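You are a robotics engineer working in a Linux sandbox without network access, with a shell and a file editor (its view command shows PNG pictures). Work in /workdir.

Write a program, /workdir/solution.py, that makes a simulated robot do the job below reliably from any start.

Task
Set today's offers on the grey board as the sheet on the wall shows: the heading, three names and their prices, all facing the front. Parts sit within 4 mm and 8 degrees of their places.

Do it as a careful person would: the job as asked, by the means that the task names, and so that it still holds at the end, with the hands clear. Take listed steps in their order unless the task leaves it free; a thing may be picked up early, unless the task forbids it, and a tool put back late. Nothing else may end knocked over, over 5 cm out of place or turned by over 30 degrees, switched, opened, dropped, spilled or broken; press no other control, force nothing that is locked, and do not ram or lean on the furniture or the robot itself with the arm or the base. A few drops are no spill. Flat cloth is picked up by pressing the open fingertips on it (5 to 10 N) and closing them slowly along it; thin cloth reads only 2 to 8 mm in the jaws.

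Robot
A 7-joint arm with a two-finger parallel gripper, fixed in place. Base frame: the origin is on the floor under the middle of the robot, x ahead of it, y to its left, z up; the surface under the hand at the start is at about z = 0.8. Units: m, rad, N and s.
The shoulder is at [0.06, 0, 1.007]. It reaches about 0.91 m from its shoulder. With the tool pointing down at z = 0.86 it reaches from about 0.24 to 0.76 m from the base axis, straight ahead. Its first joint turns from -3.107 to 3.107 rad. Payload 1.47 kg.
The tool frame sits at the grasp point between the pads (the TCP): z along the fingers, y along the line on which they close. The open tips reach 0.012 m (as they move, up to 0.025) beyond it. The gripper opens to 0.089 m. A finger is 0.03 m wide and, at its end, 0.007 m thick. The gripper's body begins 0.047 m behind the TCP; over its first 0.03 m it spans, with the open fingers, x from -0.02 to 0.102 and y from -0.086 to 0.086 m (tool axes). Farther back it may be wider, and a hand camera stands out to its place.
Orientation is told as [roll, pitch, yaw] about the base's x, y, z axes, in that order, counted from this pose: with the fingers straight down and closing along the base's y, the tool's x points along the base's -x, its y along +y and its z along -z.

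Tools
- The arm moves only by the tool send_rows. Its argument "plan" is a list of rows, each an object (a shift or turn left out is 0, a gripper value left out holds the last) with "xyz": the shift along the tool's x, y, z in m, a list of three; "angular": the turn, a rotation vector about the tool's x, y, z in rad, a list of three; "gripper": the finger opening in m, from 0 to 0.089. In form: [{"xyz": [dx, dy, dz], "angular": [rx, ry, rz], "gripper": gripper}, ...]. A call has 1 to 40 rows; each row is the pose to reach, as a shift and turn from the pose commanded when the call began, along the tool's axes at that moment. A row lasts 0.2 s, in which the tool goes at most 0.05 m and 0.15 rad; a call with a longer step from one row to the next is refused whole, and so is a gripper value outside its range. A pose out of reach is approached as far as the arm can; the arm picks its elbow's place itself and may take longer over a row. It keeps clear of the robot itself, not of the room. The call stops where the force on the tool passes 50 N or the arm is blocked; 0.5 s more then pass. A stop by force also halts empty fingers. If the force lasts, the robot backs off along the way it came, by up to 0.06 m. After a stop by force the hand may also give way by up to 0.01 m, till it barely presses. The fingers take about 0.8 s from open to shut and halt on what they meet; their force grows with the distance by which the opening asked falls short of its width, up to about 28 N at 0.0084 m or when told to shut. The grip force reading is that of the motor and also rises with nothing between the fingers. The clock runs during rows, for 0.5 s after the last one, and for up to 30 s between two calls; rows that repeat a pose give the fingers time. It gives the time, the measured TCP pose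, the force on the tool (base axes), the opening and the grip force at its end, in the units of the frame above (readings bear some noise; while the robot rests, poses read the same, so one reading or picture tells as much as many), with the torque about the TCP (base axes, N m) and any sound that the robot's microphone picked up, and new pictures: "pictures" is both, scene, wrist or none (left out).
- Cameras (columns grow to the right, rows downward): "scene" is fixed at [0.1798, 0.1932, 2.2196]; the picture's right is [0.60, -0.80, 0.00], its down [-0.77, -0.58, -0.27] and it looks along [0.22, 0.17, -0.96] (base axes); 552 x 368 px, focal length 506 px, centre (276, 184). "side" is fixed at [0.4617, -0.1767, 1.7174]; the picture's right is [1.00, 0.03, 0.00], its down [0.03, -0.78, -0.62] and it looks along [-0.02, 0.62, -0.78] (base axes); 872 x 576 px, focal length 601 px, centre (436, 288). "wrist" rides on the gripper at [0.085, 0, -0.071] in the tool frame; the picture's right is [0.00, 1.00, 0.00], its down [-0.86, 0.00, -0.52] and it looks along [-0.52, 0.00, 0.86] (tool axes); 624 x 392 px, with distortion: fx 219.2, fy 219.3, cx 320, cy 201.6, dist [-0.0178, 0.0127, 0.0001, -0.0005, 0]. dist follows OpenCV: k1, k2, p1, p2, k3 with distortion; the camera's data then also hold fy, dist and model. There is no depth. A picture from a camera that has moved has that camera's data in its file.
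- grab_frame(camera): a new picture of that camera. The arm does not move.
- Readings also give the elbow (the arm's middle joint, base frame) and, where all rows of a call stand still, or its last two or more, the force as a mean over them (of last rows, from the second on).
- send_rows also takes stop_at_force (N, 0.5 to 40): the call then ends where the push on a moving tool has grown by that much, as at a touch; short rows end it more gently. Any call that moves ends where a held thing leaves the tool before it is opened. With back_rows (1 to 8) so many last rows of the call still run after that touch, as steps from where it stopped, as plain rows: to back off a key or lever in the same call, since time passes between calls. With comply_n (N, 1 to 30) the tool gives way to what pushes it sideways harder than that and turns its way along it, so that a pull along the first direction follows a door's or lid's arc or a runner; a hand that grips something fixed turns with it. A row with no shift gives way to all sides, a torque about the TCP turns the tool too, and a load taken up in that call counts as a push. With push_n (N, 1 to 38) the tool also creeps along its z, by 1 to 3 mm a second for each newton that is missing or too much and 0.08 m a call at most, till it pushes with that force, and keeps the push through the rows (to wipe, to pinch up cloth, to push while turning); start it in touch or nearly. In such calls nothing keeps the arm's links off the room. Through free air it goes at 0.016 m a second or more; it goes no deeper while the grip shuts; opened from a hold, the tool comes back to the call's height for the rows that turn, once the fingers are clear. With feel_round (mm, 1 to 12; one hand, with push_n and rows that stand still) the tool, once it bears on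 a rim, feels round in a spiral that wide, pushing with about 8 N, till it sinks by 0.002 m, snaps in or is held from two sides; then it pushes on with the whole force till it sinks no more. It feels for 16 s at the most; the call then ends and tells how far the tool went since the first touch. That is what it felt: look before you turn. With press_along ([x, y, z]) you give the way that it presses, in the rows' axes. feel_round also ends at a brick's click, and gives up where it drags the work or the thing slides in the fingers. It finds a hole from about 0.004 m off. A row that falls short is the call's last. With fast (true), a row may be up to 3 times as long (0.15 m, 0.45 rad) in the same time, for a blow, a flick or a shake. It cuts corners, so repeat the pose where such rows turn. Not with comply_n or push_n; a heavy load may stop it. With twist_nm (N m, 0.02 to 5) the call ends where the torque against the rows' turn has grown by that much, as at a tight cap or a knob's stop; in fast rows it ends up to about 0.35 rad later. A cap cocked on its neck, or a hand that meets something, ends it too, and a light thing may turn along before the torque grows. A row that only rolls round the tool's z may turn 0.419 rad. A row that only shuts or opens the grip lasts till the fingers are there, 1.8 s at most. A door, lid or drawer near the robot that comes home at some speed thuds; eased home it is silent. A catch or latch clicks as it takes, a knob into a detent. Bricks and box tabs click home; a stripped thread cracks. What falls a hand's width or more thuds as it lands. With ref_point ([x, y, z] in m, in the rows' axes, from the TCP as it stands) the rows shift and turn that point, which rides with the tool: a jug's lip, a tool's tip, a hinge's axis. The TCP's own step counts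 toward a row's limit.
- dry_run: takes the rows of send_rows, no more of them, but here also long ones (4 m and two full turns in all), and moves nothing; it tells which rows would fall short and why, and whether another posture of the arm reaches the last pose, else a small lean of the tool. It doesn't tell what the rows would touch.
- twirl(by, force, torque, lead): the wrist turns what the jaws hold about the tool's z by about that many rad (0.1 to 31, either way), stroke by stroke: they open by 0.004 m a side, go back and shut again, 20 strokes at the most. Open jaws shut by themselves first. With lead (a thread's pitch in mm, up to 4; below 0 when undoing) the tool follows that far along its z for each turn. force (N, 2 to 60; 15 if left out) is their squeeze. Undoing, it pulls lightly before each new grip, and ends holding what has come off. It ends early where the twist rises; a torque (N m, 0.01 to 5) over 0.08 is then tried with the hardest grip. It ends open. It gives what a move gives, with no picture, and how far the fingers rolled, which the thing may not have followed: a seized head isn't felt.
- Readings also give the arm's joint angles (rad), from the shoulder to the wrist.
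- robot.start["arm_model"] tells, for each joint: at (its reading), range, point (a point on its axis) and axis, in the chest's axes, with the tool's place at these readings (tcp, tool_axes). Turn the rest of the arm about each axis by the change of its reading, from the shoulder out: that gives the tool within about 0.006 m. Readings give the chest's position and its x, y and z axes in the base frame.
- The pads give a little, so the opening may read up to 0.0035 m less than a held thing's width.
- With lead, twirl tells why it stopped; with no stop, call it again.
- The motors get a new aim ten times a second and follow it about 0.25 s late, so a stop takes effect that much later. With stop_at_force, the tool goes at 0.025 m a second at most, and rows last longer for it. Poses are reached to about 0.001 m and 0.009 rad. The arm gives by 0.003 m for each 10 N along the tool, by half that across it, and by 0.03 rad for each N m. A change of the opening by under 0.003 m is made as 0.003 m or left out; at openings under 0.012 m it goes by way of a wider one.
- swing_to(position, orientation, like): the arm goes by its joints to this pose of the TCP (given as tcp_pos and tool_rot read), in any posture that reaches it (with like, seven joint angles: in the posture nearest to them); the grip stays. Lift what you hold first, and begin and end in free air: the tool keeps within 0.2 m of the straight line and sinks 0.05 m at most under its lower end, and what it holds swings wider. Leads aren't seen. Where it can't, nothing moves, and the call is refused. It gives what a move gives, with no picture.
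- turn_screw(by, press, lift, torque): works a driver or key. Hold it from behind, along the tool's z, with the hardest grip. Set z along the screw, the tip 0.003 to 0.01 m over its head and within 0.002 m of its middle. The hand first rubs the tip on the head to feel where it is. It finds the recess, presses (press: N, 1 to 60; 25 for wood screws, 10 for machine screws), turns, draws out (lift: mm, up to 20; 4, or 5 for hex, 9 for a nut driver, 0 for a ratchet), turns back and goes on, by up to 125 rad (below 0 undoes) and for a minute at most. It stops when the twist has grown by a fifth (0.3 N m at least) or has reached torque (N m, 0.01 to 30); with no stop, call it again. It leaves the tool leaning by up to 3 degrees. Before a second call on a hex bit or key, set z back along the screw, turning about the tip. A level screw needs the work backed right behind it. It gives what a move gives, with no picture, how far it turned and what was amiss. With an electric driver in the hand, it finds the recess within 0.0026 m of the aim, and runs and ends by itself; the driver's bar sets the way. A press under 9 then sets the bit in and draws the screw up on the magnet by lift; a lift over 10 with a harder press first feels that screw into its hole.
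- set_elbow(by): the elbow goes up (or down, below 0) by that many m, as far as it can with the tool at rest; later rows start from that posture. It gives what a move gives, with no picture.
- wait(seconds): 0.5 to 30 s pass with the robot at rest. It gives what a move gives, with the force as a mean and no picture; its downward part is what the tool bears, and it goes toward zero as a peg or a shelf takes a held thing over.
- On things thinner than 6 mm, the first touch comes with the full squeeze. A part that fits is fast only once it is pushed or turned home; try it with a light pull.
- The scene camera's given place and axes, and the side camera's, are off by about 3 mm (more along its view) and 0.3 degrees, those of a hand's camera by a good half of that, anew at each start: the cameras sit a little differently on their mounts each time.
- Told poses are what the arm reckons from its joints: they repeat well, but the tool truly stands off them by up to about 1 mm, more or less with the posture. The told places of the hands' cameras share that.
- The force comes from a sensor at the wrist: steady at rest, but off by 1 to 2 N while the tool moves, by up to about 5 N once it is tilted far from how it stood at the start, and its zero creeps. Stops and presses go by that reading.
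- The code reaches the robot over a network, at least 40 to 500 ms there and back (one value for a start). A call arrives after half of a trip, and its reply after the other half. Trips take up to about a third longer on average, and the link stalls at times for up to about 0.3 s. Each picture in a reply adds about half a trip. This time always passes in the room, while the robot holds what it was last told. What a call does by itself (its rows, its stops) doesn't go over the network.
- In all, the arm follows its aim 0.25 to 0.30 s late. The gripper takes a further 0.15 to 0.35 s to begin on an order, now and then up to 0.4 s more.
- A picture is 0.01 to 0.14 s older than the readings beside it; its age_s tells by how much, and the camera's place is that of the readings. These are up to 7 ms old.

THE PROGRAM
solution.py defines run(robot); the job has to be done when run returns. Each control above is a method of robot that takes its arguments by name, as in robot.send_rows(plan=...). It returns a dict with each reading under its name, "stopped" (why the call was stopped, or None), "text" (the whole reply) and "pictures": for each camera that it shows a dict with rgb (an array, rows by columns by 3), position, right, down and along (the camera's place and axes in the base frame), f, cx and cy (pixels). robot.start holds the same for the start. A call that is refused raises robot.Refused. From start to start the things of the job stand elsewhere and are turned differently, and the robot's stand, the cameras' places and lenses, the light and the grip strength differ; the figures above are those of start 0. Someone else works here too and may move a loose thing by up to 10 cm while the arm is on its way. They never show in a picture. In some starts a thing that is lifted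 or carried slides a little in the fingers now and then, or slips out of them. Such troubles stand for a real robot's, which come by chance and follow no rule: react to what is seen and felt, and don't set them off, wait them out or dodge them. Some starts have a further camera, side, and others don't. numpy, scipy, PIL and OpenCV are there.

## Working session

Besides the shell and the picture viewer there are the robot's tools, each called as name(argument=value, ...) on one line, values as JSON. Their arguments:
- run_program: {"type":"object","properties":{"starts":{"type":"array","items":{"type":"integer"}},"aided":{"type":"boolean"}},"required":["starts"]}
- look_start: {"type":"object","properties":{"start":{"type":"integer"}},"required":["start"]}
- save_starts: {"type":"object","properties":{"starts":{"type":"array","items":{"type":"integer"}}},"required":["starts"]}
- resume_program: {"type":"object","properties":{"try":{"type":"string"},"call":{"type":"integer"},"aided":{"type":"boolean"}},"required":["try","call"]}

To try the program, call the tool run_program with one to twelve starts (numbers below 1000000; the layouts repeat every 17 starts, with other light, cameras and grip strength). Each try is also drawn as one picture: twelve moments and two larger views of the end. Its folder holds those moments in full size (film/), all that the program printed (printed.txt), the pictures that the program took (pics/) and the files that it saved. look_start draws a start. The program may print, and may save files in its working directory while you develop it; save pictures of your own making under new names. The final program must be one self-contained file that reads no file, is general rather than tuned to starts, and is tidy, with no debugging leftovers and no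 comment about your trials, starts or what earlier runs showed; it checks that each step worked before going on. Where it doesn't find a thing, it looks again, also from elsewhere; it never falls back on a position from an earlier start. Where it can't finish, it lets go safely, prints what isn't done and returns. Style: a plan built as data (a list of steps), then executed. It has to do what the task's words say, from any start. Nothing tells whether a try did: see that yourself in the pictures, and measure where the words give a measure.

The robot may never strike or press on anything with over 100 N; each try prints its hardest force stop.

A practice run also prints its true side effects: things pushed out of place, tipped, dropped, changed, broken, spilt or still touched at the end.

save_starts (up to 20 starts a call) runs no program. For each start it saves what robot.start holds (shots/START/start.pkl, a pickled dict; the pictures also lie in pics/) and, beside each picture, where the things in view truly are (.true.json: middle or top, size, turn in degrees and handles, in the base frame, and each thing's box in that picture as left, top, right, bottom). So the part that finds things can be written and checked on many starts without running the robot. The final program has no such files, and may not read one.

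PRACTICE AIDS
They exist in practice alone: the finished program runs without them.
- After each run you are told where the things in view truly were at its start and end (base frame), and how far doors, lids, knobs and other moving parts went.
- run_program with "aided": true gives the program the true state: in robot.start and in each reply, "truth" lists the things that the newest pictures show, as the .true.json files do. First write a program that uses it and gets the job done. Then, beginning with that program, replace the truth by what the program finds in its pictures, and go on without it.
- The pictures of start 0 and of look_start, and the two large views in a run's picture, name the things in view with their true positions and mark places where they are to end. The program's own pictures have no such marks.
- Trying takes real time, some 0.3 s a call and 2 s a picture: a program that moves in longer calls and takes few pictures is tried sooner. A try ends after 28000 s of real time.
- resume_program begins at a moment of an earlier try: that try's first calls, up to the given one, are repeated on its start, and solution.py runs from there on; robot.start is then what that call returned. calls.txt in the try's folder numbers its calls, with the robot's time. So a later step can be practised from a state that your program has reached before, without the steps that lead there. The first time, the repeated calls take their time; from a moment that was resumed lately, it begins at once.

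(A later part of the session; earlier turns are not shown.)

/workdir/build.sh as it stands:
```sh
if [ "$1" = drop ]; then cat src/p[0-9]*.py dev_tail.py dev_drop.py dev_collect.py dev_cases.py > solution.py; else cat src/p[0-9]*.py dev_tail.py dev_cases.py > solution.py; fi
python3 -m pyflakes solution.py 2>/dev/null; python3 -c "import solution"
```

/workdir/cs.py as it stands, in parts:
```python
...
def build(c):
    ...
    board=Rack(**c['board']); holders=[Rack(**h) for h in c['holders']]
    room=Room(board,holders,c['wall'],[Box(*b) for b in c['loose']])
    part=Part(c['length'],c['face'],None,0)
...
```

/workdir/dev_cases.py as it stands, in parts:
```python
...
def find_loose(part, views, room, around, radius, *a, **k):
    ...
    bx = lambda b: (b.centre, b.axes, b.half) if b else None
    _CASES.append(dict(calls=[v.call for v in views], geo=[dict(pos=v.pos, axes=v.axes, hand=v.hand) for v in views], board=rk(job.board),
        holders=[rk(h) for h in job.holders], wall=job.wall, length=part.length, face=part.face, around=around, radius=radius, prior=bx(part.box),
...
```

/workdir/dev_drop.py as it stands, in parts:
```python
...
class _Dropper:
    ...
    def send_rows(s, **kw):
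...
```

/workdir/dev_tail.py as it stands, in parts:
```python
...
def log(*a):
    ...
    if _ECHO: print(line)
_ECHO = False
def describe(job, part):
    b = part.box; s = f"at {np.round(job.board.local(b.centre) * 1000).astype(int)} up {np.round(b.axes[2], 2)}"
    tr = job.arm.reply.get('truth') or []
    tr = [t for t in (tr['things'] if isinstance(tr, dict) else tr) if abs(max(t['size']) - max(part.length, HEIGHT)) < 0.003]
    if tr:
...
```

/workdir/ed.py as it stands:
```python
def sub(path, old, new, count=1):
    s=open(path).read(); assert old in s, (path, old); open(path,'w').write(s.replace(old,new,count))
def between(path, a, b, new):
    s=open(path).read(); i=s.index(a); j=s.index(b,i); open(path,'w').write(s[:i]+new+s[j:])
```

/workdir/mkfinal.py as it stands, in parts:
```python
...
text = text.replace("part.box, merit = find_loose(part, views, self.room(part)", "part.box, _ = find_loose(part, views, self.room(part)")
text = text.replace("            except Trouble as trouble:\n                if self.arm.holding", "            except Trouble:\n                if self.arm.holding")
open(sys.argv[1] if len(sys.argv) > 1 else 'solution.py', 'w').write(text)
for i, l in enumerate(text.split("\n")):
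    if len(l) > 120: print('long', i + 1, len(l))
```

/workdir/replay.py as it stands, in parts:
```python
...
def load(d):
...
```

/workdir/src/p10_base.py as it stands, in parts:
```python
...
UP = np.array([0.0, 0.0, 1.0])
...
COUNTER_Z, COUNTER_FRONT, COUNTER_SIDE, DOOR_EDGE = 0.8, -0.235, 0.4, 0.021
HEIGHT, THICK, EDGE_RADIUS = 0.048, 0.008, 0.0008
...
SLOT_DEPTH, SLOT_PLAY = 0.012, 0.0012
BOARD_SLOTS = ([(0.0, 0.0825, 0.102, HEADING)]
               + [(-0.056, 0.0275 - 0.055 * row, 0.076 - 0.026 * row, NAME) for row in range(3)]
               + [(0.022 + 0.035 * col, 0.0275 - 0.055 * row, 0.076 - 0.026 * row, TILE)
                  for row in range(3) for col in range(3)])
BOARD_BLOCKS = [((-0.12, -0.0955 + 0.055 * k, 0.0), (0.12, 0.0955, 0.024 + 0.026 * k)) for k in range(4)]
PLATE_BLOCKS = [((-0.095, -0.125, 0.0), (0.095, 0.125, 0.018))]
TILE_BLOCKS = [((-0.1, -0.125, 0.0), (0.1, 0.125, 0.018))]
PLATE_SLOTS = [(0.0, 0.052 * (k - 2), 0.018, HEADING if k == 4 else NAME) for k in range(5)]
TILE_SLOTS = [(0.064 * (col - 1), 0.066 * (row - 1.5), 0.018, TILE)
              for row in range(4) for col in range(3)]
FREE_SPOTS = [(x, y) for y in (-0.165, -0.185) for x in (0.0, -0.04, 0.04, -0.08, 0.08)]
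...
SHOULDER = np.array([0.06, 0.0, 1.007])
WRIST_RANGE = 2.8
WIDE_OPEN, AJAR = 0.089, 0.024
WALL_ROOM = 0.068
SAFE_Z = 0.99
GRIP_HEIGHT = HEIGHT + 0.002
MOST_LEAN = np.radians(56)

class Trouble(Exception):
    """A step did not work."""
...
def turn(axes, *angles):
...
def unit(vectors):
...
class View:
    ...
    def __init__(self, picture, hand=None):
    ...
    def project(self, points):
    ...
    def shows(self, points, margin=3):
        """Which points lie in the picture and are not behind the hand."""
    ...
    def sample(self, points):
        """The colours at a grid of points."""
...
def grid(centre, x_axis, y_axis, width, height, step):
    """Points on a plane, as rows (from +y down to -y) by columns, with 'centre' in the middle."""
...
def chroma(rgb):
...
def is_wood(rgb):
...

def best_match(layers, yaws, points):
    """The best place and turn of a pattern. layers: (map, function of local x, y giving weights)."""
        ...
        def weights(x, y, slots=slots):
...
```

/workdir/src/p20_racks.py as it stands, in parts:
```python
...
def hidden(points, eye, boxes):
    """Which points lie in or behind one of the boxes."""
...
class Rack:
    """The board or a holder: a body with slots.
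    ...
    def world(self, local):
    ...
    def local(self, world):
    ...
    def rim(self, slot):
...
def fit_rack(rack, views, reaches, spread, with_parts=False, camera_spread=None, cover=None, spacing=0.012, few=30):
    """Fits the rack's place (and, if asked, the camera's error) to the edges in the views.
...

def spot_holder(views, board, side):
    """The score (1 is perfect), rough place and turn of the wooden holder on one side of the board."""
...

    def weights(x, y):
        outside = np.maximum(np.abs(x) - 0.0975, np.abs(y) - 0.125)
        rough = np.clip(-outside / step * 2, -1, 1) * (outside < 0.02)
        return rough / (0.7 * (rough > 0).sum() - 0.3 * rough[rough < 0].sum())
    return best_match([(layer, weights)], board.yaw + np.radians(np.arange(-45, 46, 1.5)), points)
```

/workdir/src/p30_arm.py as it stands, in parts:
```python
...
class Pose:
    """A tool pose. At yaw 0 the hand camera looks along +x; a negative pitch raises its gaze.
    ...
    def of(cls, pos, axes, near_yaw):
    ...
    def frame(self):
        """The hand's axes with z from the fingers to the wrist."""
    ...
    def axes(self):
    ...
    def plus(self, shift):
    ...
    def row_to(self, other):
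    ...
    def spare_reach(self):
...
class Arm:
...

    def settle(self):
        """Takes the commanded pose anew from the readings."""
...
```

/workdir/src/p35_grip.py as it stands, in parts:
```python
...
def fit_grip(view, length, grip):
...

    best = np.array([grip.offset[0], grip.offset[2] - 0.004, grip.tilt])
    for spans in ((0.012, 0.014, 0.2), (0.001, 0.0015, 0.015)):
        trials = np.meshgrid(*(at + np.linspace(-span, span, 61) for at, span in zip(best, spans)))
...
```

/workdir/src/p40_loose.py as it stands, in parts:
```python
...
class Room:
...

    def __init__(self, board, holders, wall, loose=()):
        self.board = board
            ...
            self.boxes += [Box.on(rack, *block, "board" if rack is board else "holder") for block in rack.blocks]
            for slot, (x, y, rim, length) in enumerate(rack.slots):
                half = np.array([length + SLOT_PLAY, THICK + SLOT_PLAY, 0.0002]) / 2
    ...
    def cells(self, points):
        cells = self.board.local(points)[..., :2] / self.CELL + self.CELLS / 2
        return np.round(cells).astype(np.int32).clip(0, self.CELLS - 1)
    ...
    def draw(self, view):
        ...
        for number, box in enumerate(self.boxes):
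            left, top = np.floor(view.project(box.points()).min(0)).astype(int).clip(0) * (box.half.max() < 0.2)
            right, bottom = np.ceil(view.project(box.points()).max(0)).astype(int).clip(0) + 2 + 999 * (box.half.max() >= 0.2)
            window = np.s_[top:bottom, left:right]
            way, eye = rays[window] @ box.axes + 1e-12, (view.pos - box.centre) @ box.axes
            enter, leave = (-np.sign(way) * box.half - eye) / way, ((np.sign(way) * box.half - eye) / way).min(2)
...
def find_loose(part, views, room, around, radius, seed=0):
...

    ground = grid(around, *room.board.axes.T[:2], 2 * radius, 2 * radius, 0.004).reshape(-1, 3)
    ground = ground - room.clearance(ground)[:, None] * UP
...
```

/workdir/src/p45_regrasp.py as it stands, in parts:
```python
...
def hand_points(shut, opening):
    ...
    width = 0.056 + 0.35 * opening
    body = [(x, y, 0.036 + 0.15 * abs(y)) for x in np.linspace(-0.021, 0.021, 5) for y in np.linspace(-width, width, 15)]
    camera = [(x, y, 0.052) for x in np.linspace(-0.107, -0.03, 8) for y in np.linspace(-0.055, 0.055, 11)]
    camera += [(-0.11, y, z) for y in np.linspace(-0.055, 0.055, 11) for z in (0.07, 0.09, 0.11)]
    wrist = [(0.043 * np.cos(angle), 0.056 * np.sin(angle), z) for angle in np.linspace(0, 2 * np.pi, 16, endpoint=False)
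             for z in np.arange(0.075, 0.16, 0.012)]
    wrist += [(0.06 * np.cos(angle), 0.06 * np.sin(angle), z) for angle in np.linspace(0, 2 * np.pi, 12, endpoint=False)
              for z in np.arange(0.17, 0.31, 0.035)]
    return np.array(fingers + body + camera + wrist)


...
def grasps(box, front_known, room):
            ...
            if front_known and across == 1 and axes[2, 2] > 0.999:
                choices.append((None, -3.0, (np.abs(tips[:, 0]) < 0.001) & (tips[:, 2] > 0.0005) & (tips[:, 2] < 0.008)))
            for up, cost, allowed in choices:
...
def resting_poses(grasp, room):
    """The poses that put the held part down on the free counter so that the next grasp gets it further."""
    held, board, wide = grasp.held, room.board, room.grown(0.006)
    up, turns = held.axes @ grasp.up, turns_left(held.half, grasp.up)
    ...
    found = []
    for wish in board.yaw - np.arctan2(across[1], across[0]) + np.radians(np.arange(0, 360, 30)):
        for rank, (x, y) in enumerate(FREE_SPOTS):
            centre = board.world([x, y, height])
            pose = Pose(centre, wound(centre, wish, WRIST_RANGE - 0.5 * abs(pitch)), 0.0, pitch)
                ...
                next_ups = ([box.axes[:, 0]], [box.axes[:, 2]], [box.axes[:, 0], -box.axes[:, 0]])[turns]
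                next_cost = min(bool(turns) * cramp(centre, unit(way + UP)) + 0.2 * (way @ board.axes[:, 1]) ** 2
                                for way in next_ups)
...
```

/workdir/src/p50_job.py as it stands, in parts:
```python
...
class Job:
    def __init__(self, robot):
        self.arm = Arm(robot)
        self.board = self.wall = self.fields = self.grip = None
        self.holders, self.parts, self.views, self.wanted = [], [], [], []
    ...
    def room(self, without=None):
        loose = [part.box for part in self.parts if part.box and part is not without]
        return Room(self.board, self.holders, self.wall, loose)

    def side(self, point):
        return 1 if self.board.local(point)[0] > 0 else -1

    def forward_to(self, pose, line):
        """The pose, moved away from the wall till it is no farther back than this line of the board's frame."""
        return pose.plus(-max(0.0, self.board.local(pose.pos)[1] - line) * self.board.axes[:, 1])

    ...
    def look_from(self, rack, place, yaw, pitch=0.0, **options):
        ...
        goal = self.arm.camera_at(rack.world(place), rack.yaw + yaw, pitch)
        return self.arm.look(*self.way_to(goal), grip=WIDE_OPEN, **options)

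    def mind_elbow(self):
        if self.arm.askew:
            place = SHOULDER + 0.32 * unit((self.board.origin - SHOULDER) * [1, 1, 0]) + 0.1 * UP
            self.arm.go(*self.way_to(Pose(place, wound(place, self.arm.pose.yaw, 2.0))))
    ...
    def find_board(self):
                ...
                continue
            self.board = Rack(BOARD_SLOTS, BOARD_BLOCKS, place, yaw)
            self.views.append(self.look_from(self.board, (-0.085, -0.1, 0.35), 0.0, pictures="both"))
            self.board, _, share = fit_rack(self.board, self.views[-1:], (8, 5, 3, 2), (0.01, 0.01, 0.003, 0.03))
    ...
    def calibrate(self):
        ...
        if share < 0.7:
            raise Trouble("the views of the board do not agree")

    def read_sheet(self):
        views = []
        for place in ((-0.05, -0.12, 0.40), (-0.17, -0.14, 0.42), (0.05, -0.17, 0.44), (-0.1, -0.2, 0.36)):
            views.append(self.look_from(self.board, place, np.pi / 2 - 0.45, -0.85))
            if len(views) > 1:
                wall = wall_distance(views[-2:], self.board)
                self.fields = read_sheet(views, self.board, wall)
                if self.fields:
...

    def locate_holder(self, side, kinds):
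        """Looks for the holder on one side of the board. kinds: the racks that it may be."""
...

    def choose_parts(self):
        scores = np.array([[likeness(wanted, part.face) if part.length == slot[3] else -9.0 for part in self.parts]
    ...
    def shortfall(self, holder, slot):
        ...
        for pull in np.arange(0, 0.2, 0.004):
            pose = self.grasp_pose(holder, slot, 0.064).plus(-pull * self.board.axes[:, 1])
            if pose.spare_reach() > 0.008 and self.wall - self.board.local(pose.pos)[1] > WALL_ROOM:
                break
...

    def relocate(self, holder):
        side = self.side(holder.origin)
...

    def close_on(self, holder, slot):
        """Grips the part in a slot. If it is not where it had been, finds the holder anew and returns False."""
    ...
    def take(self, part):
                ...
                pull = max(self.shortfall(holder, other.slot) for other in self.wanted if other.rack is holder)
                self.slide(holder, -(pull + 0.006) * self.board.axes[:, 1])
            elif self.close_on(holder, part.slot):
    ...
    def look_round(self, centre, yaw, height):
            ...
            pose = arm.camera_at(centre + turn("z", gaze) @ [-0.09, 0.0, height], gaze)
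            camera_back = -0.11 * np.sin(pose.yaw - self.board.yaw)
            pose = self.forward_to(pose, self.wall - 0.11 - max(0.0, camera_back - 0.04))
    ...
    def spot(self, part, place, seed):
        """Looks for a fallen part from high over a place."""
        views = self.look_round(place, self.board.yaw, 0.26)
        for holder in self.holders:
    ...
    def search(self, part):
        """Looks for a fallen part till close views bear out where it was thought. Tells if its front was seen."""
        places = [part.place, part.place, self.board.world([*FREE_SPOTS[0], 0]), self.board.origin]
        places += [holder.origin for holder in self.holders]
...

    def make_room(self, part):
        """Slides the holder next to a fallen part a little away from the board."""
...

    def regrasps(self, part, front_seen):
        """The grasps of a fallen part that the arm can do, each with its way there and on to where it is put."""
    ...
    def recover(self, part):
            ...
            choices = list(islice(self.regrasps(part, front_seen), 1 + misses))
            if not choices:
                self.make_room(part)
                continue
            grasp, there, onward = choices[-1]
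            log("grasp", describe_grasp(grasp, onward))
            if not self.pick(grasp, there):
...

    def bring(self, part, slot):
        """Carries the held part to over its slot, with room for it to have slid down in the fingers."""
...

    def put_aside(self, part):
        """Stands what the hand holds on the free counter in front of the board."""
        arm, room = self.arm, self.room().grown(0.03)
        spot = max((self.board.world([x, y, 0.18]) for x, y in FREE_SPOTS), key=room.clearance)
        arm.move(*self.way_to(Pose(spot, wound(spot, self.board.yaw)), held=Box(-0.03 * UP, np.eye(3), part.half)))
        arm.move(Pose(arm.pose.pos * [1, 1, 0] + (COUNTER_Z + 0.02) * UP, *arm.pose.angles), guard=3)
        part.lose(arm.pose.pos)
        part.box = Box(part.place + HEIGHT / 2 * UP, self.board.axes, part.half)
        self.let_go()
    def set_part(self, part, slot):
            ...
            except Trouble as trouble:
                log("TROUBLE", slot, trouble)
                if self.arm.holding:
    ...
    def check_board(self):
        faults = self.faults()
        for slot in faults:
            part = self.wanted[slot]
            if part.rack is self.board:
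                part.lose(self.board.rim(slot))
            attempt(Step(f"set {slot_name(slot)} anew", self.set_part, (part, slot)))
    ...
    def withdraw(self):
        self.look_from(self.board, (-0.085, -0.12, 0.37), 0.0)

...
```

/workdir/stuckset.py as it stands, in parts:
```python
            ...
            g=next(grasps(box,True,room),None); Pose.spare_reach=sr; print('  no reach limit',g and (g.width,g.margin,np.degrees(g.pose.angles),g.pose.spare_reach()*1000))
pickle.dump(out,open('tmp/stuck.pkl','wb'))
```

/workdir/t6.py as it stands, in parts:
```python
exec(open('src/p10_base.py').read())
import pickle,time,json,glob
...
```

View /workdir/tmp/a.png

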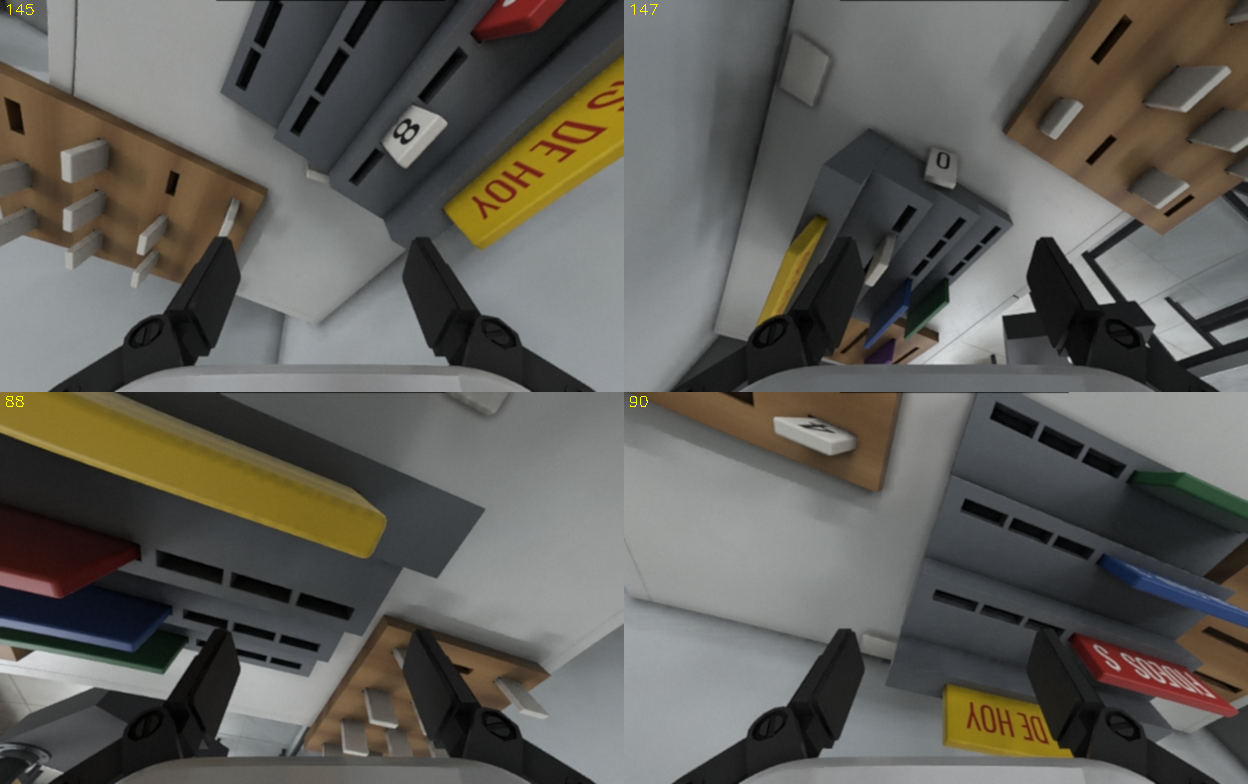

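```bash
cd /workdir && cp -r src tmp/src_before_c5 && cat > tmp/e1.py <<'EOF'
import sys; sys.path.insert(0,'.')
from ed import *
# --- grip: the whole length of the fingers is searched
sub('src/p35_grip.py', """    best = np.array([grip.offset[0], grip.offset[2] - 0.004, grip.tilt])
    for spans in ((0.012, 0.014, 0.2), (0.001, 0.0015, 0.015)):""",
"""    best = np.array([grip.offset[0], -GRIP_HEIGHT - 0.009, grip.tilt])
    for spans in ((0.012, 0.017, 0.2), (0.001, 0.0015, 0.015)):""")
sub('src/p10_base.py', "GRIP_HEIGHT = HEIGHT + 0.002\n", "GRIP_HEIGHT, MOST_SLIDE = HEIGHT + 0.002, 0.024\n")
# --- spotting any rack
between('src/p20_racks.py', 'def spot_holder', '    def weights(x, y):\n        outside', '''def spot_rack(views, rack, turned):
    """A rough place and turn for the rack, near where it is thought and turned by this much at most."""
    step, (low, high) = 0.004, rack.blocks[0]
    top = np.mean([block[1][2] for block in rack.blocks]) * UP
    points = grid(rack.origin + top, *rack.axes.T[:2], 0.6, 0.6, step)
    alike, count = np.zeros((2,) + points.shape[:2], np.float32)
    for view in views:
        rgb, seen = view.sample(points), view.shows(points)
        own = is_grey(rgb) if rack.slots is BOARD_SLOTS else is_wood(rgb)
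        alike += seen * np.where(own, 1.0, 0.5 * ((chroma(rgb) > 0.35) & ~is_wood(rgb)))
        count += seen
    layer = np.where(count > 0, alike / np.maximum(count, 1) - 0.3, 0).astype(np.float32)

''')
s=open('src/p20_racks.py').read(); i=s.index('    def weights(x, y):\n        outside')
open('src/p20_racks.py','w').write(s[:i]+'''    def weights(x, y):
        outside = np.maximum(np.abs(x) - high[0], np.abs(y) - high[1])
        rough = np.clip(-outside / step * 2, -1, 1) * (outside < 0.02)
        return rough / (0.7 * (rough > 0).sum() - 0.3 * rough[rough < 0].sum())
    _, place, yaw = best_match([(layer, weights)], rack.yaw + np.arange(-turned, turned + 0.01, 0.026), points)
    return place - top, yaw
''')
sub('src/p20_racks.py', "step, (low, high) = 0.004, rack.blocks[0]", "step, high = 0.004, rack.blocks[0][1]")
sub('src/p10_base.py', "def best_match(", "def is_grey(rgb):\n    return (rgb.mean(-1) < 0.7) & (chroma(rgb) < 0.3)\n\n\ndef best_match(")
# --- the room keeps the counter's frame
p='src/p40_loose.py'
between(p, '    def __init__(self, board, holders, wall, loose=()):', '            for slot, (x, y, rim, length)', '''    def __init__(self, counter, wall, racks, loose=()):
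        self.counter = counter
        front, side = COUNTER_FRONT, COUNTER_SIDE
        self.boxes = [Box.on(counter, (-side, front + DOOR_EDGE, -0.8), (side, wall, 0.0), "counter"),
                      Box.on(counter, (-side, front, -0.8), (side, front + DOOR_EDGE, 0.0), "other"),
                      Box.on(counter, (-0.7, wall, -0.8), (0.7, 0.7, 1.0), "other"),
                      Box.on(counter, (-0.7, -0.7, -0.8), (-side - 0.02, wall, 0.17), "other"), *loose]
        for rack in racks:
            kind = "board" if rack.slots is BOARD_SLOTS else "holder"
            self.boxes += [Box.on(rack, *block, kind) for block in rack.blocks]
''')
sub(p, "self.board.local(points)", "self.counter.local(points)")
sub(p, "room.board.axes", "room.counter.axes")
between(p, "            left, top = np.floor(view.project", "            way, eye = rays[window]", '''            window = np.s_[:, :]
            if box.half.max() < 0.2:
                corners = view.project(box.points()).astype(int).clip(0)
                (left, top), (right, bottom) = corners.min(0), corners.max(0) + 3
                window = np.s_[top:bottom, left:right]
''')
p='src/p45_regrasp.py'
sub(p, "held, board, wide = grasp.held, room.board,", "held, counter, wide = grasp.held, room.counter,")
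s=open(p).read().replace("board.yaw","counter.yaw").replace("board.world","counter.world").replace("board.axes","counter.axes"); open(p,'w').write(s)
between(p, "    body = [(x, y, 0.036", "    return np.array(fingers", '''    body = [(x, y, 0.036 + 0.15 * abs(y)) for x in np.linspace(-0.021, 0.021, 5)
            for y in np.linspace(-width, width, 15)]
    camera = [(x, y, 0.052) for x in np.linspace(-0.107, -0.03, 8) for y in np.linspace(-0.055, 0.055, 11)]
    camera += [(-0.11, y, z) for y in np.linspace(-0.055, 0.055, 11) for z in (0.07, 0.09, 0.11)]
    wrist = [(0.043 * np.cos(angle), 0.056 * np.sin(angle), z) for angle in np.arange(16) * np.pi / 8
             for z in np.arange(0.075, 0.16, 0.012)]
    wrist += [(0.06 * np.cos(angle), 0.06 * np.sin(angle), z) for angle in np.arange(12) * np.pi / 6
              for z in np.arange(0.17, 0.31, 0.035)]
''')
sub(p, """                choices.append((None, -3.0, (np.abs(tips[:, 0]) < 0.001) & (tips[:, 2] > 0.0005) & (tips[:, 2] < 0.008)))""",
"""                centred = (np.abs(tips[:, 0]) < 0.001) & (tips[:, 2] > 0.0005) & (tips[:, 2] < 0.008)
                choices.append((None, -3.0, centred))""")
open(p,'a').write('''

def fingertip_poses(box, room):
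    """The poses that set the shut fingertips on a part's upper side, the plainest first."""
    upward, hand = np.abs(box.axes[2]).argmax(), hand_points(0.0, 0.0)
    normal = box.axes[:, upward] * np.sign(box.axes[2, upward])
    top = Box(box.centre + box.half[upward] * normal, box.axes, 0.65 * box.half * (np.arange(3) != upward))
    leans = [(0.0, 0.0)] + [lean for size in (0.3, -0.3, 0.6, -0.6) for lean in ((size, 0.0), (0.0, size))]
    found = []
    for (roll, pitch), wish in product(leans, room.counter.yaw + np.arange(12) * np.pi / 6):
        pose = Pose(top.centre, wound(top.centre, wish, WRIST_RANGE - 0.3), roll, pitch)
        points = hand @ pose.frame.T
        tip = points[points[:, 2] < points[:, 2].min() + 0.0005].mean(0)
        for spot in np.unique(top.points((3, 3, 3)), axis=0):
            placed = Pose(spot - tip, *pose.angles)
            if placed.spare_reach() > 0.006 and room.clearance(placed.pos + points).min() > 0.002:
                found.append((abs(roll + pitch) + 20 * np.linalg.norm(spot - top.centre), placed))
    return [pose for _, pose in sorted(found, key=lambda entry: entry[0])]


def drags(box, room):
    """Ways to draw a fallen part to where it lies more freely: the fingertips' pose on it and their shift."""
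    narrow, wide, body = room.grown(-0.003), room.grown(0.003), box.points((7, 3, 5))
    space = distance_to((room.heights > body[:, 2].min() + 0.004) | (room.heights < COUNTER_Z - 0.01)) * room.CELL
    ways = np.array([turn("z", room.counter.yaw + k * np.pi / 8)[:, 0] for k in range(16)])
    shifts = ways[:, None] * np.arange(0.0, 0.2, 0.008)[:, None]
    moved = body + shifts[:, :, None]
    cells = room.cells(moved)
    outreach = np.linalg.norm((box.centre + shifts - SHOULDER)[..., :2], axis=2)
    worth = (np.minimum(space[cells[..., 1], cells[..., 0]], 0.05).mean(2) - 0.5 * (outreach - 0.56).clip(0)
             - 0.03 * np.linalg.norm(shifts, axis=2))
    slides = narrow.clearance(moved).min(2) > -0.003
    slides &= narrow.clearance(box.centre + shifts) < narrow.clearance(box.centre) + 0.004
    found = []
    for rank, pose in enumerate(fingertip_poses(box, wide)[:40]):
        hand = pose.pos + hand_points(0.0, 0.0) @ pose.frame.T
        free = np.logical_and.accumulate(slides & (wide.clearance(hand + shifts[:, :, None]).min(2) > 0.002), 1)
        gains = free * (worth - worth[0, 0])
        if gains.max() > 0.003:
            found.append((gains.max() - 0.0003 * rank, pose, shifts.reshape(-1, 3)[gains.argmax()]))
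    return [entry[1:] for entry in sorted(found, key=lambda entry: -entry[0])]
''')
sub('src/p30_arm.py', "    def settle(self):", '''    def draw_along(self, shift):
        """Presses down lightly and goes sideways."""
        rows = [self.pose.row_to(pose) for pose in in_steps([self.pose, self.pose.plus(shift)], 0.006, 1.0)]
        self.reply = self.robot.send_rows(plan=rows, push_n=4, press_along=(-UP @ self.pose.axes).tolist(),
                                          pictures="none")
        self.settle()

    def settle(self):''')
EOF
python3 tmp/e1.py && cat > tdrag.py <<'EOF'
from dev import *
import pickle
def rack(d):
    r=Rack(**d)
    if len(r.slots)==13: r.slots=BOARD_SLOTS
    return r
for c in pickle.load(open('tmp/stuck.pkl','rb')):
    b=rack(c['board']); room=Room(b,c['wall'],[b]+[rack(h) for h in c['holders']]); box=Box(*c['box']); t=time.time()
    D=drags(box,room); print(c['name'],b.local(box.centre)*1000,len(D),round(time.time()-t,1),'s')
    for pose,shift in D[:3]:
        g=next(grasps(replace(box,centre=box.centre+shift),True,room),None)
        print('   tcp',b.local(pose.pos)*1000,np.degrees(pose.angles-[b.yaw,0,0]),'shift',shift@b.axes*1000,'grasp',g and (g.width*1000,g.margin,np.degrees(g.pose.pitch)))
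EOF
python3 tdrag.py
```

```text
013.9/90 [132.8 162.7   4. ] 0 0.1 s
013.9/148 [133.6  16.2  24.3] 3 0.1 s
   tcp [136.5   1.9  75.2] [-210.     0.    17.2] shift [  -0. -176.    0.] grasp (np.float64(8.0), 0.004, np.float64(52.00120218030069))
   tcp [138.9   2.5  75.9] [-210.     0.    17.2] shift [  -0. -176.    0.] grasp (np.float64(8.0), 0.004, np.float64(52.00120218030069))
   tcp [139.9   6.1  75.9] [-180.     0.    17.2] shift [  -0. -176.    0.] grasp (np.float64(8.0), 0.004, np.float64(52.00120218030069))
014.109/59 [-279.6  -41.5   21.6] 40 0.4 s
   tcp [-279.6  -41.5   49.8] [0. 0. 0.] shift [37.  15.3  0. ] grasp (np.float64(48.0), 0.004, np.float64(37.50000000000072))
   tcp [-279.6  -41.5   49.8] [87.2  0.   0. ] shift [37.  15.3  0. ] grasp (np.float64(48.0), 0.004, np.float64(37.50000000000072))
   tcp [-279.6  -41.5   49.8] [87.2  0.   0. ] shift [37.  15.3  0. ] grasp (np.float64(48.0), 0.004, np.float64(37.50000000000072))
014.109/241 [-279.5   -7.8   21.7] 40 0.5 s
   tcp [-279.5   -7.8   49.9] [-0.  0.  0.] shift [37.  15.3  0. ] grasp (np.float64(48.0), 0.004, np.float64(37.50000000021705))
   tcp [-279.5   -7.8   49.9] [85.4  0.   0. ] shift [37.  15.3  0. ] grasp (np.float64(48.0), 0.004, np.float64(37.50000000021705))
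   tcp [-279.5   -7.8   49.9] [85.4  0.   0. ] shift [37.  15.3  0. ] grasp (np.float64(48.0), 0.004, np.float64(37.50000000021705))
```

```bash
cd /workdir && cat > tmp/e2.py <<'EOF'
import sys; sys.path.insert(0,'.')
from ed import *
p='src/p45_regrasp.py'
sub(p, """    narrow, wide, body = room.grown(-0.003), room.grown(0.003), box.points((7, 3, 5))
""", """    narrow, wide, ground = room.grown(-0.003), room.grown(0.003), room.grown(0.006).grown(-0.014)
    body, flat = box.points((7, 3, 5)), abs(box.axes[2, 1]) > 0.7
""")
sub(p, "np.arange(0.0, 0.2, 0.008)[:, None]", "np.arange(0.0, 0.2 if flat else 0.04, 0.008)[:, None]")
sub(p, "narrow.clearance(box.centre + shifts) < narrow.clearance(box.centre) + 0.004", "ground.clearance(box.centre + shifts) < ground.clearance(box.centre) + 0.004")
p='src/p50_job.py'
sub(p, "self.board = self.wall = self.fields = self.grip = None", "self.board = self.counter = self.wall = self.fields = self.grip = None")
sub(p, "return Room(self.board, self.holders, self.wall, loose)", "return Room(self.counter, self.wall, [self.board] + self.holders, loose)")
sub(p, "return 1 if self.board.local(point)[0] > 0 else -1", "return 1 if self.counter.local(point)[0] > 0 else -1")
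sub(p, '''than this line of the board's frame."""
        return pose.plus(-max(0.0, self.board.local(pose.pos)[1] - line) * self.board.axes[:, 1])''',
'''than this line of the counter's frame."""
        return pose.plus(-max(0.0, self.counter.local(pose.pos)[1] - line) * self.counter.axes[:, 1])''')
sub(p, "        return self.arm.look(*self.way_to(goal), grip=WIDE_OPEN, **options)", "        return self.arm.look(*self.way_to(goal), grip=None if self.arm.holding else WIDE_OPEN, **options)")
sub(p, "unit((self.board.origin - SHOULDER)", "unit((self.counter.origin - SHOULDER)")
sub(p, "            self.board = Rack(BOARD_SLOTS, BOARD_BLOCKS, place, yaw)\n", "            self.board, self.counter = Rack(BOARD_SLOTS, BOARD_BLOCKS, place, yaw), Rack([], [], place, yaw)\n")
sub(p, '''            raise Trouble("the views of the board do not agree")
''', '''            raise Trouble("the views of the board do not agree")
        self.counter = Rack([], [], self.board.origin, self.board.yaw)
''')
sub(p, "views.append(self.look_from(self.board, place, np.pi / 2 - 0.45, -0.85))", "views.append(self.look_from(self.counter, place, np.pi / 2 - 0.45, -0.85))")
sub(p, "wall_distance(views[-2:], self.board)", "wall_distance(views[-2:], self.counter)")
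sub(p, "read_sheet(views, self.board, wall)", "read_sheet(views, self.counter, wall)")
between(p, "    def locate_holder(", "    def choose_parts", '''    def locate(self, kinds, turned):
        """Looks for a rack round about where it is thought. kinds: the racks that it may be."""
        views, side = self.views, self.side(kinds[0].origin)
        for aside, forward in ((0.08, 0.02), (0.03, 0.09), (0.12, -0.02), (0.0, 0.0)):
            rough = Rack([], [], *spot_rack(views, kinds[0], turned))
            station = aside * side, -forward, 0.252 + kinds[0].blocks[-1][1][2]
            views = [self.look_from(rough, station, -np.pi * (side > 0), pictures="both"), self.arm.view("scene")]
            place, yaw = spot_rack(views, kinds[0], turned)
            fits = [fit_rack(replace(kind, origin=place, yaw=yaw), views[:1], reaches, (0.01, 0.01, 0.001, 0.05),
                             with_parts=True) for kind in kinds for reaches in ((8, 5, 3, 2), (16, 12, 8, 5, 3, 2))]
            rack, _, share = max(fits, key=lambda fit: fit[2])
            log("rack", side, np.array([fit[2] for fit in fits]), rack.origin, np.degrees(rack.yaw))
            if share > 0.7:
                self.views = views + self.views
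                return rack
        raise Trouble("the board or a holder was not found")

    def relocate(self, rack):
        """Finds the board or a holder anew."""
        side = self.side(rack.origin)
        self.views = [self.look_from(rack, (0.06 * side, -0.06, 0.38), -np.pi * (side > 0), pictures="both"),
                      self.arm.view("scene")]
        found = self.locate([rack], 0.6)
        rack.origin, rack.yaw = np.append(found.origin[:2], rack.origin[2]), found.yaw

    def survey_holder(self, side):
        place = self.counter.world([0.3 * side, -0.06, 0.0])
        kinds = [Rack(slots, blocks, place, self.counter.yaw, dict.fromkeys(range(len(slots))))
                 for slots, blocks in ((PLATE_SLOTS, PLATE_BLOCKS), (TILE_SLOTS, TILE_BLOCKS))]
        for _ in range(3):
            self.mind_elbow()
            holder = self.locate(kinds, 0.78)
            views = [self.look_from(holder, (0, y, 0.17), np.pi / 2, -0.35) for y in (-0.17, -0.055)]
            holder, _, share = fit_rack(holder, views + self.views[:1], (3, 2), (0.001, 0.001, 0.001, 0.005),
                                        with_parts=True)
            log("fronts", share, holder.origin[2] * 1000)
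            if share > 0.8:
                break
        else:
            raise Trouble("the parts in a holder could not be made out")
        for slot in holder.parts:
            holder.parts[slot] = Part(holder.slots[slot][3], face_of(holder, slot, views), holder, slot)
        self.holders.append(holder)
        self.parts += holder.parts.values()

''')
between(p, "    def relocate(self, holder):", "    def close_on", "")
sub(p, """.plus(-pull * self.board.axes[:, 1])
            if pose.spare_reach() > 0.008 and self.wall - self.board.local(pose.pos)[1] > WALL_ROOM:""",
""".plus(-pull * self.counter.axes[:, 1])
            if pose.spare_reach() > 0.008 and self.wall - self.counter.local(pose.pos)[1] > WALL_ROOM:""")
sub(p, "-(pull + 0.006) * self.board.axes[:, 1]", "-(pull + 0.006) * self.counter.axes[:, 1]")
sub(p, "np.sin(pose.yaw - self.board.yaw)", "np.sin(pose.yaw - self.counter.yaw)")
sub(p, "self.look_round(place, self.board.yaw, 0.26)", "self.look_round(place, self.counter.yaw, 0.26)")
sub(p, "self.board.world([*FREE_SPOTS[0], 0])", "self.counter.world([*FREE_SPOTS[0], 0])")
between(p, "    def make_room(", "    def regrasps(", '''    def drag(self, part):
        """Draws a fallen part into the open with the shut fingertips. Returns False if there is no way to."""
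        arm, room, box = self.arm, self.room(), part.box
        for pose, shift in drags(box, self.room(part))[:12]:
            there = self.way_to(pose.plus(0.012 * UP), room=room)
            if arm.reaches(there + [pose, pose.plus(shift)]):
                log("drag", shift @ self.counter.axes * 1000, np.degrees(pose.angles))
                arm.go(*there, grip=0.0)
                if not arm.move(pose.plus(-0.006 * UP), guard=2.5, step=0.002):
                    log("touch", (arm.pose.pos - pose.pos) * 1000, arm.reply["ft_force"])
                    arm.draw_along(shift)
                    log("drawn", (arm.pose.pos - pose.pos - shift) * 1000, arm.reply["ft_force"], arm.reply["stopped"])
                    part.lose(box.centre + shift)
                    part.box = replace(box, centre=box.centre + shift)
                arm.move(arm.pose.plus(0.02 * UP).within_reach(0.002), step=0.01)
                return True
        return False

    def make_room(self, part):
        """Slides the holder next to a fallen part a little away from the board."""
        side = self.side(part.box.centre)
        outward = side * self.counter.axes[:, 0]
        holder = next(holder for holder in self.holders if self.side(holder.origin) == side)
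        if holder.slid @ outward > 0.03 or abs(self.board.local(part.box.centre)[0]) > 0.2:
            raise Trouble("the fallen part lies where the fingers cannot get at it")
        self.slide(holder, 0.02 * outward)

''')
sub(p, """            if not choices:
                self.make_room(part)
                continue
""", """            if not choices:
                if not self.drag(part):
                    self.make_room(part)
                continue
""")
between(p, "    def bring(", "    def put_aside(", '''    def depth(self, slot):
        """How far the held part's lower edge is below the rim of a slot."""
        return self.board.rim(slot)[2] - self.held_place()[0][2]

    def note_touch(self, slot):
        """Takes a touch above a slot as a sign that the part has slid down in the fingers, and backs off."""
        self.grip.offset += np.clip(self.depth(slot), -MOST_SLIDE, 0.0) * UP
        self.carry(self.arm.pose.plus(0.009 * UP), hold=2, pictures="wrist")

    def bring(self, part, slot):
        """Carries the held part to over its slot, with room for it to have slid down in the fingers."""
        held = Box(self.grip.offset + (HEIGHT / 2 - 0.006) * UP, self.grip.axes, part.half + 0.006 * UP)
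        self.carry(*self.way_to(self.over(self.board, slot, MOST_SLIDE), held=held)[:-1])

    def aim(self, part, slot):
        """Looks at the held part over its slot. Measures the grip and returns the board as seen, or None."""
        arm, (x, y) = self.arm, BOARD_SLOTS[slot][:2]
        pose = self.over(self.board, slot, 0.009)
        if any(BOARD_SLOTS[other][1] == y and (BOARD_SLOTS[other][0] > x) == self.grip.reverse
               for other in self.board.parts):
            pose = pose.plus(0.038 * UP + 0.018 * self.board.axes[:, 1]).within_reach(0.003)
            self.carry(arm.pose.at_least(pose.pos[2]).within_reach(0.003))
        if not self.carry(pose, guard=4, hold=1, pictures="wrist"):
            log("early", self.depth(slot) * 1000)
            self.note_touch(slot)
        view = arm.view()
        arm.pose = Pose.of(*view.hand[:2], arm.pose.yaw)
        self.grip = fit_grip(view, part.length, self.grip)
        foot, axes = self.held_place()

        def behind_part(points, view):
            return hidden((points - foot) @ axes, (view.pos - foot) @ axes, [part_block(part.length, 0.002)])
        board, _, share = fit_rack(self.board, [view], (4, 3, 2), (0.002, 0.002, 0.0001, 0.004),
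                                   cover=behind_part, few=6)
        log("over", slot, share, (board.origin - self.board.origin) @ board.axes * 1000, "grip",
            (self.grip.offset + GRIP_HEIGHT * UP) * 1000, np.degrees([self.grip.tilt, self.grip.skew, arm.pose.roll]))
        return board if share > 0.5 else None

    def insert(self, part, slot):
        """Lowers the held part into its slot. If it meets the rim, it feels its way in."""
        for _ in range(4):
            board = self.aim(part, slot)
            if not board:
                self.relocate(self.board)
                self.grip = Grip(-GRIP_HEIGHT * UP, self.grip.reverse)
                self.bring(part, slot)
                continue
            ready, home = self.over(board, slot, 0.004), self.over(board, slot, -SLOT_DEPTH - 0.002)
            self.carry(ready.at_least(self.arm.pose.pos[2] - 0.005), ready, home, guard=5, step=0.003)
            log("depth", self.depth(slot) * 1000, self.arm.reply["ft_force"])
            if -0.004 < self.depth(slot) < 0.008:
                self.carry(home, guard=7, step=0.002)
                log("depth 2", self.depth(slot) * 1000, self.arm.reply["ft_force"])
            if -0.004 < self.depth(slot) < 0.008:
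                self.arm.feel_round()
                log("felt", self.depth(slot) * 1000, self.arm.reply["ft_force"])
            if self.depth(slot) > 0.008 and self.arm.holding:
                return
            self.note_touch(slot)
        raise Trouble("the part does not go into its slot")

''')
sub(p, "spot = max((self.board.world([x, y, 0.18])", "spot = max((self.counter.world([x, y, 0.18])")
sub(p, "wound(spot, self.board.yaw))", "wound(spot, self.counter.yaw))")
sub(p, "HEIGHT / 2 * UP, self.board.axes, part.half)", "HEIGHT / 2 * UP, self.counter.axes, part.half)")
sub(p, "            except Trouble as trouble:\n                log(", "            except Exception as trouble:\n                log(")
sub(p, 'log("TROUBLE", slot, trouble)', 'log("TROUBLE", slot, repr(trouble), _trace(trouble))')
sub(p, "    except Trouble as trouble:\n        print(", "    except Exception as trouble:\n        log('FAILED', _trace(trouble))\n        print(")
sub(p, """        faults = self.faults()
        for slot in faults:""", """        faults = self.faults()
        if len(faults) > 3:
            self.relocate(self.board)
            faults = self.faults()
        for slot in faults:""")
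sub(p, "self.look_from(self.board, (-0.085, -0.12, 0.37), 0.0)", "self.look_from(self.counter, (-0.085, -0.12, 0.37), 0.0)")
sub('dev_tail.py', "_ECHO = False\n", "_ECHO = False\ndef _trace(e):\n    import traceback\n    return '' if isinstance(e, Trouble) else traceback.format_exc()\n")
sub('dev_cases.py', "board=rk(job.board),", "board=rk(job.board), counter=rk(job.counter),")
sub('cs.py', "    room=Room(board,holders,c['wall'],", "    board.slots=BOARD_SLOTS\n    room=Room(Rack(**c.get('counter',c['board'])),c['wall'],[board]+holders,")
sub('mkfinal.py', '''"            except Trouble as trouble:\\n                if self.arm.holding", "            except Trouble:\\n                if self.arm.holding"''', '''"            except Exception as trouble:\\n                if self.arm.holding", "            except Exception:\\n                if self.arm.holding"''')
EOF
python3 tmp/e2.py && python3 tdrag.py | grep -A1 "^0" && sh build.sh && grep -n "self.board" src/p50_job.py | cut -c1-140
```

```text
013.9/90 [132.8 162.7   4. ] 0 0.1 s
013.9/148 [133.6  16.2  24.3] 3 0.1 s
   tcp [136.5   1.9  75.2] [-210.     0.    17.2] shift [ 22.6 -22.6   0. ] grasp (np.float64(8.0), 0.004, np.float64(52.00120218030069))
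--
014.109/59 [-279.6  -41.5   21.6] 40 0.5 s
   tcp [-279.6  -41.5   49.8] [0. 0. 0.] shift [66.5 27.6  0. ] grasp (np.float64(48.0), 0.004, np.float64(37.50000000000072))
--
014.109/241 [-279.5   -7.8   21.7] 40 0.5 s
   tcp [-279.5   -7.8   49.9] [-0.  0.  0.] shift [73.9 30.6  0. ] grasp (np.float64(48.0), 0.001, np.float64(37.50000000021705))
42:        self.board = self.counter = self.wall = self.fields = self.grip = None
66:        return Room(self.counter, self.wall, [self.board] + self.holders, loose)
119:            self.board, self.counter = Rack(BOARD_SLOTS, BOARD_BLOCKS, place, yaw), Rack([], [], place, yaw)
120:            self.views.append(self.look_from(self.board, (-0.085, -0.1, 0.35), 0.0, pictures="both"))
121:            self.board, _, share = fit_rack(self.board, self.views[-1:], (8, 5, 3, 2), (0.01, 0.01, 0.003, 0.03))
130:        views = [self.look_from(self.board, *station) for station in (
133:        self.board, self.arm.camera_error, share = fit_rack(
134:            self.board, views + self.views[2:3], (5, 3, 2, 2), (0.01, 0.01, 0.001, 0.03),
136:        log("cal", share, self.board.origin, np.degrees(self.board.yaw), self.arm.camera_error * 1000)
139:        self.counter = Rack([], [], self.board.origin, self.board.yaw)
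250:            log("slid", holder.slid @ self.board.axes * 1000, self.arm.reply["stopped"])
310:        places = [part.place, part.place, self.counter.world([*FREE_SPOTS[0], 0]), self.board.origin]
355:        if holder.slid @ outward > 0.03 or abs(self.board.local(part.box.centre)[0]) > 0.2:
431:            log("DROP", arm.opening, arm.reply["stopped"], self.board.local(arm.pose.pos))
453:        return self.board.rim(slot)[2] - self.held_place()[0][2]
463:        self.carry(*self.way_to(self.over(self.board, slot, MOST_SLIDE), held=held)[:-1])
468:        pose = self.over(self.board, slot, 0.009)
470:               for other in self.board.parts):
471:            pose = pose.plus(0.038 * UP + 0.018 * self.board.axes[:, 1]).within_reach(0.003)
483:        board, _, share = fit_rack(self.board, [view], (4, 3, 2), (0.002, 0.002, 0.0001, 0.004),
485:        log("over", slot, share, (board.origin - self.board.origin) @ board.axes * 1000, "grip",
494:                self.relocate(self.board)
541:                self.board.parts[slot], part.rack, part.slot = part, self.board, slot
550:        views = [self.look_from(self.board, (x, y, z), np.pi / 2, -0.35)
552:        scores = [likeness(field, face_of(self.board, slot, views)) for slot, field in enumerate(self.fields)]
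559:            self.relocate(self.board)
563:            if part.rack is self.board:
564:                part.lose(self.board.rim(slot))
```

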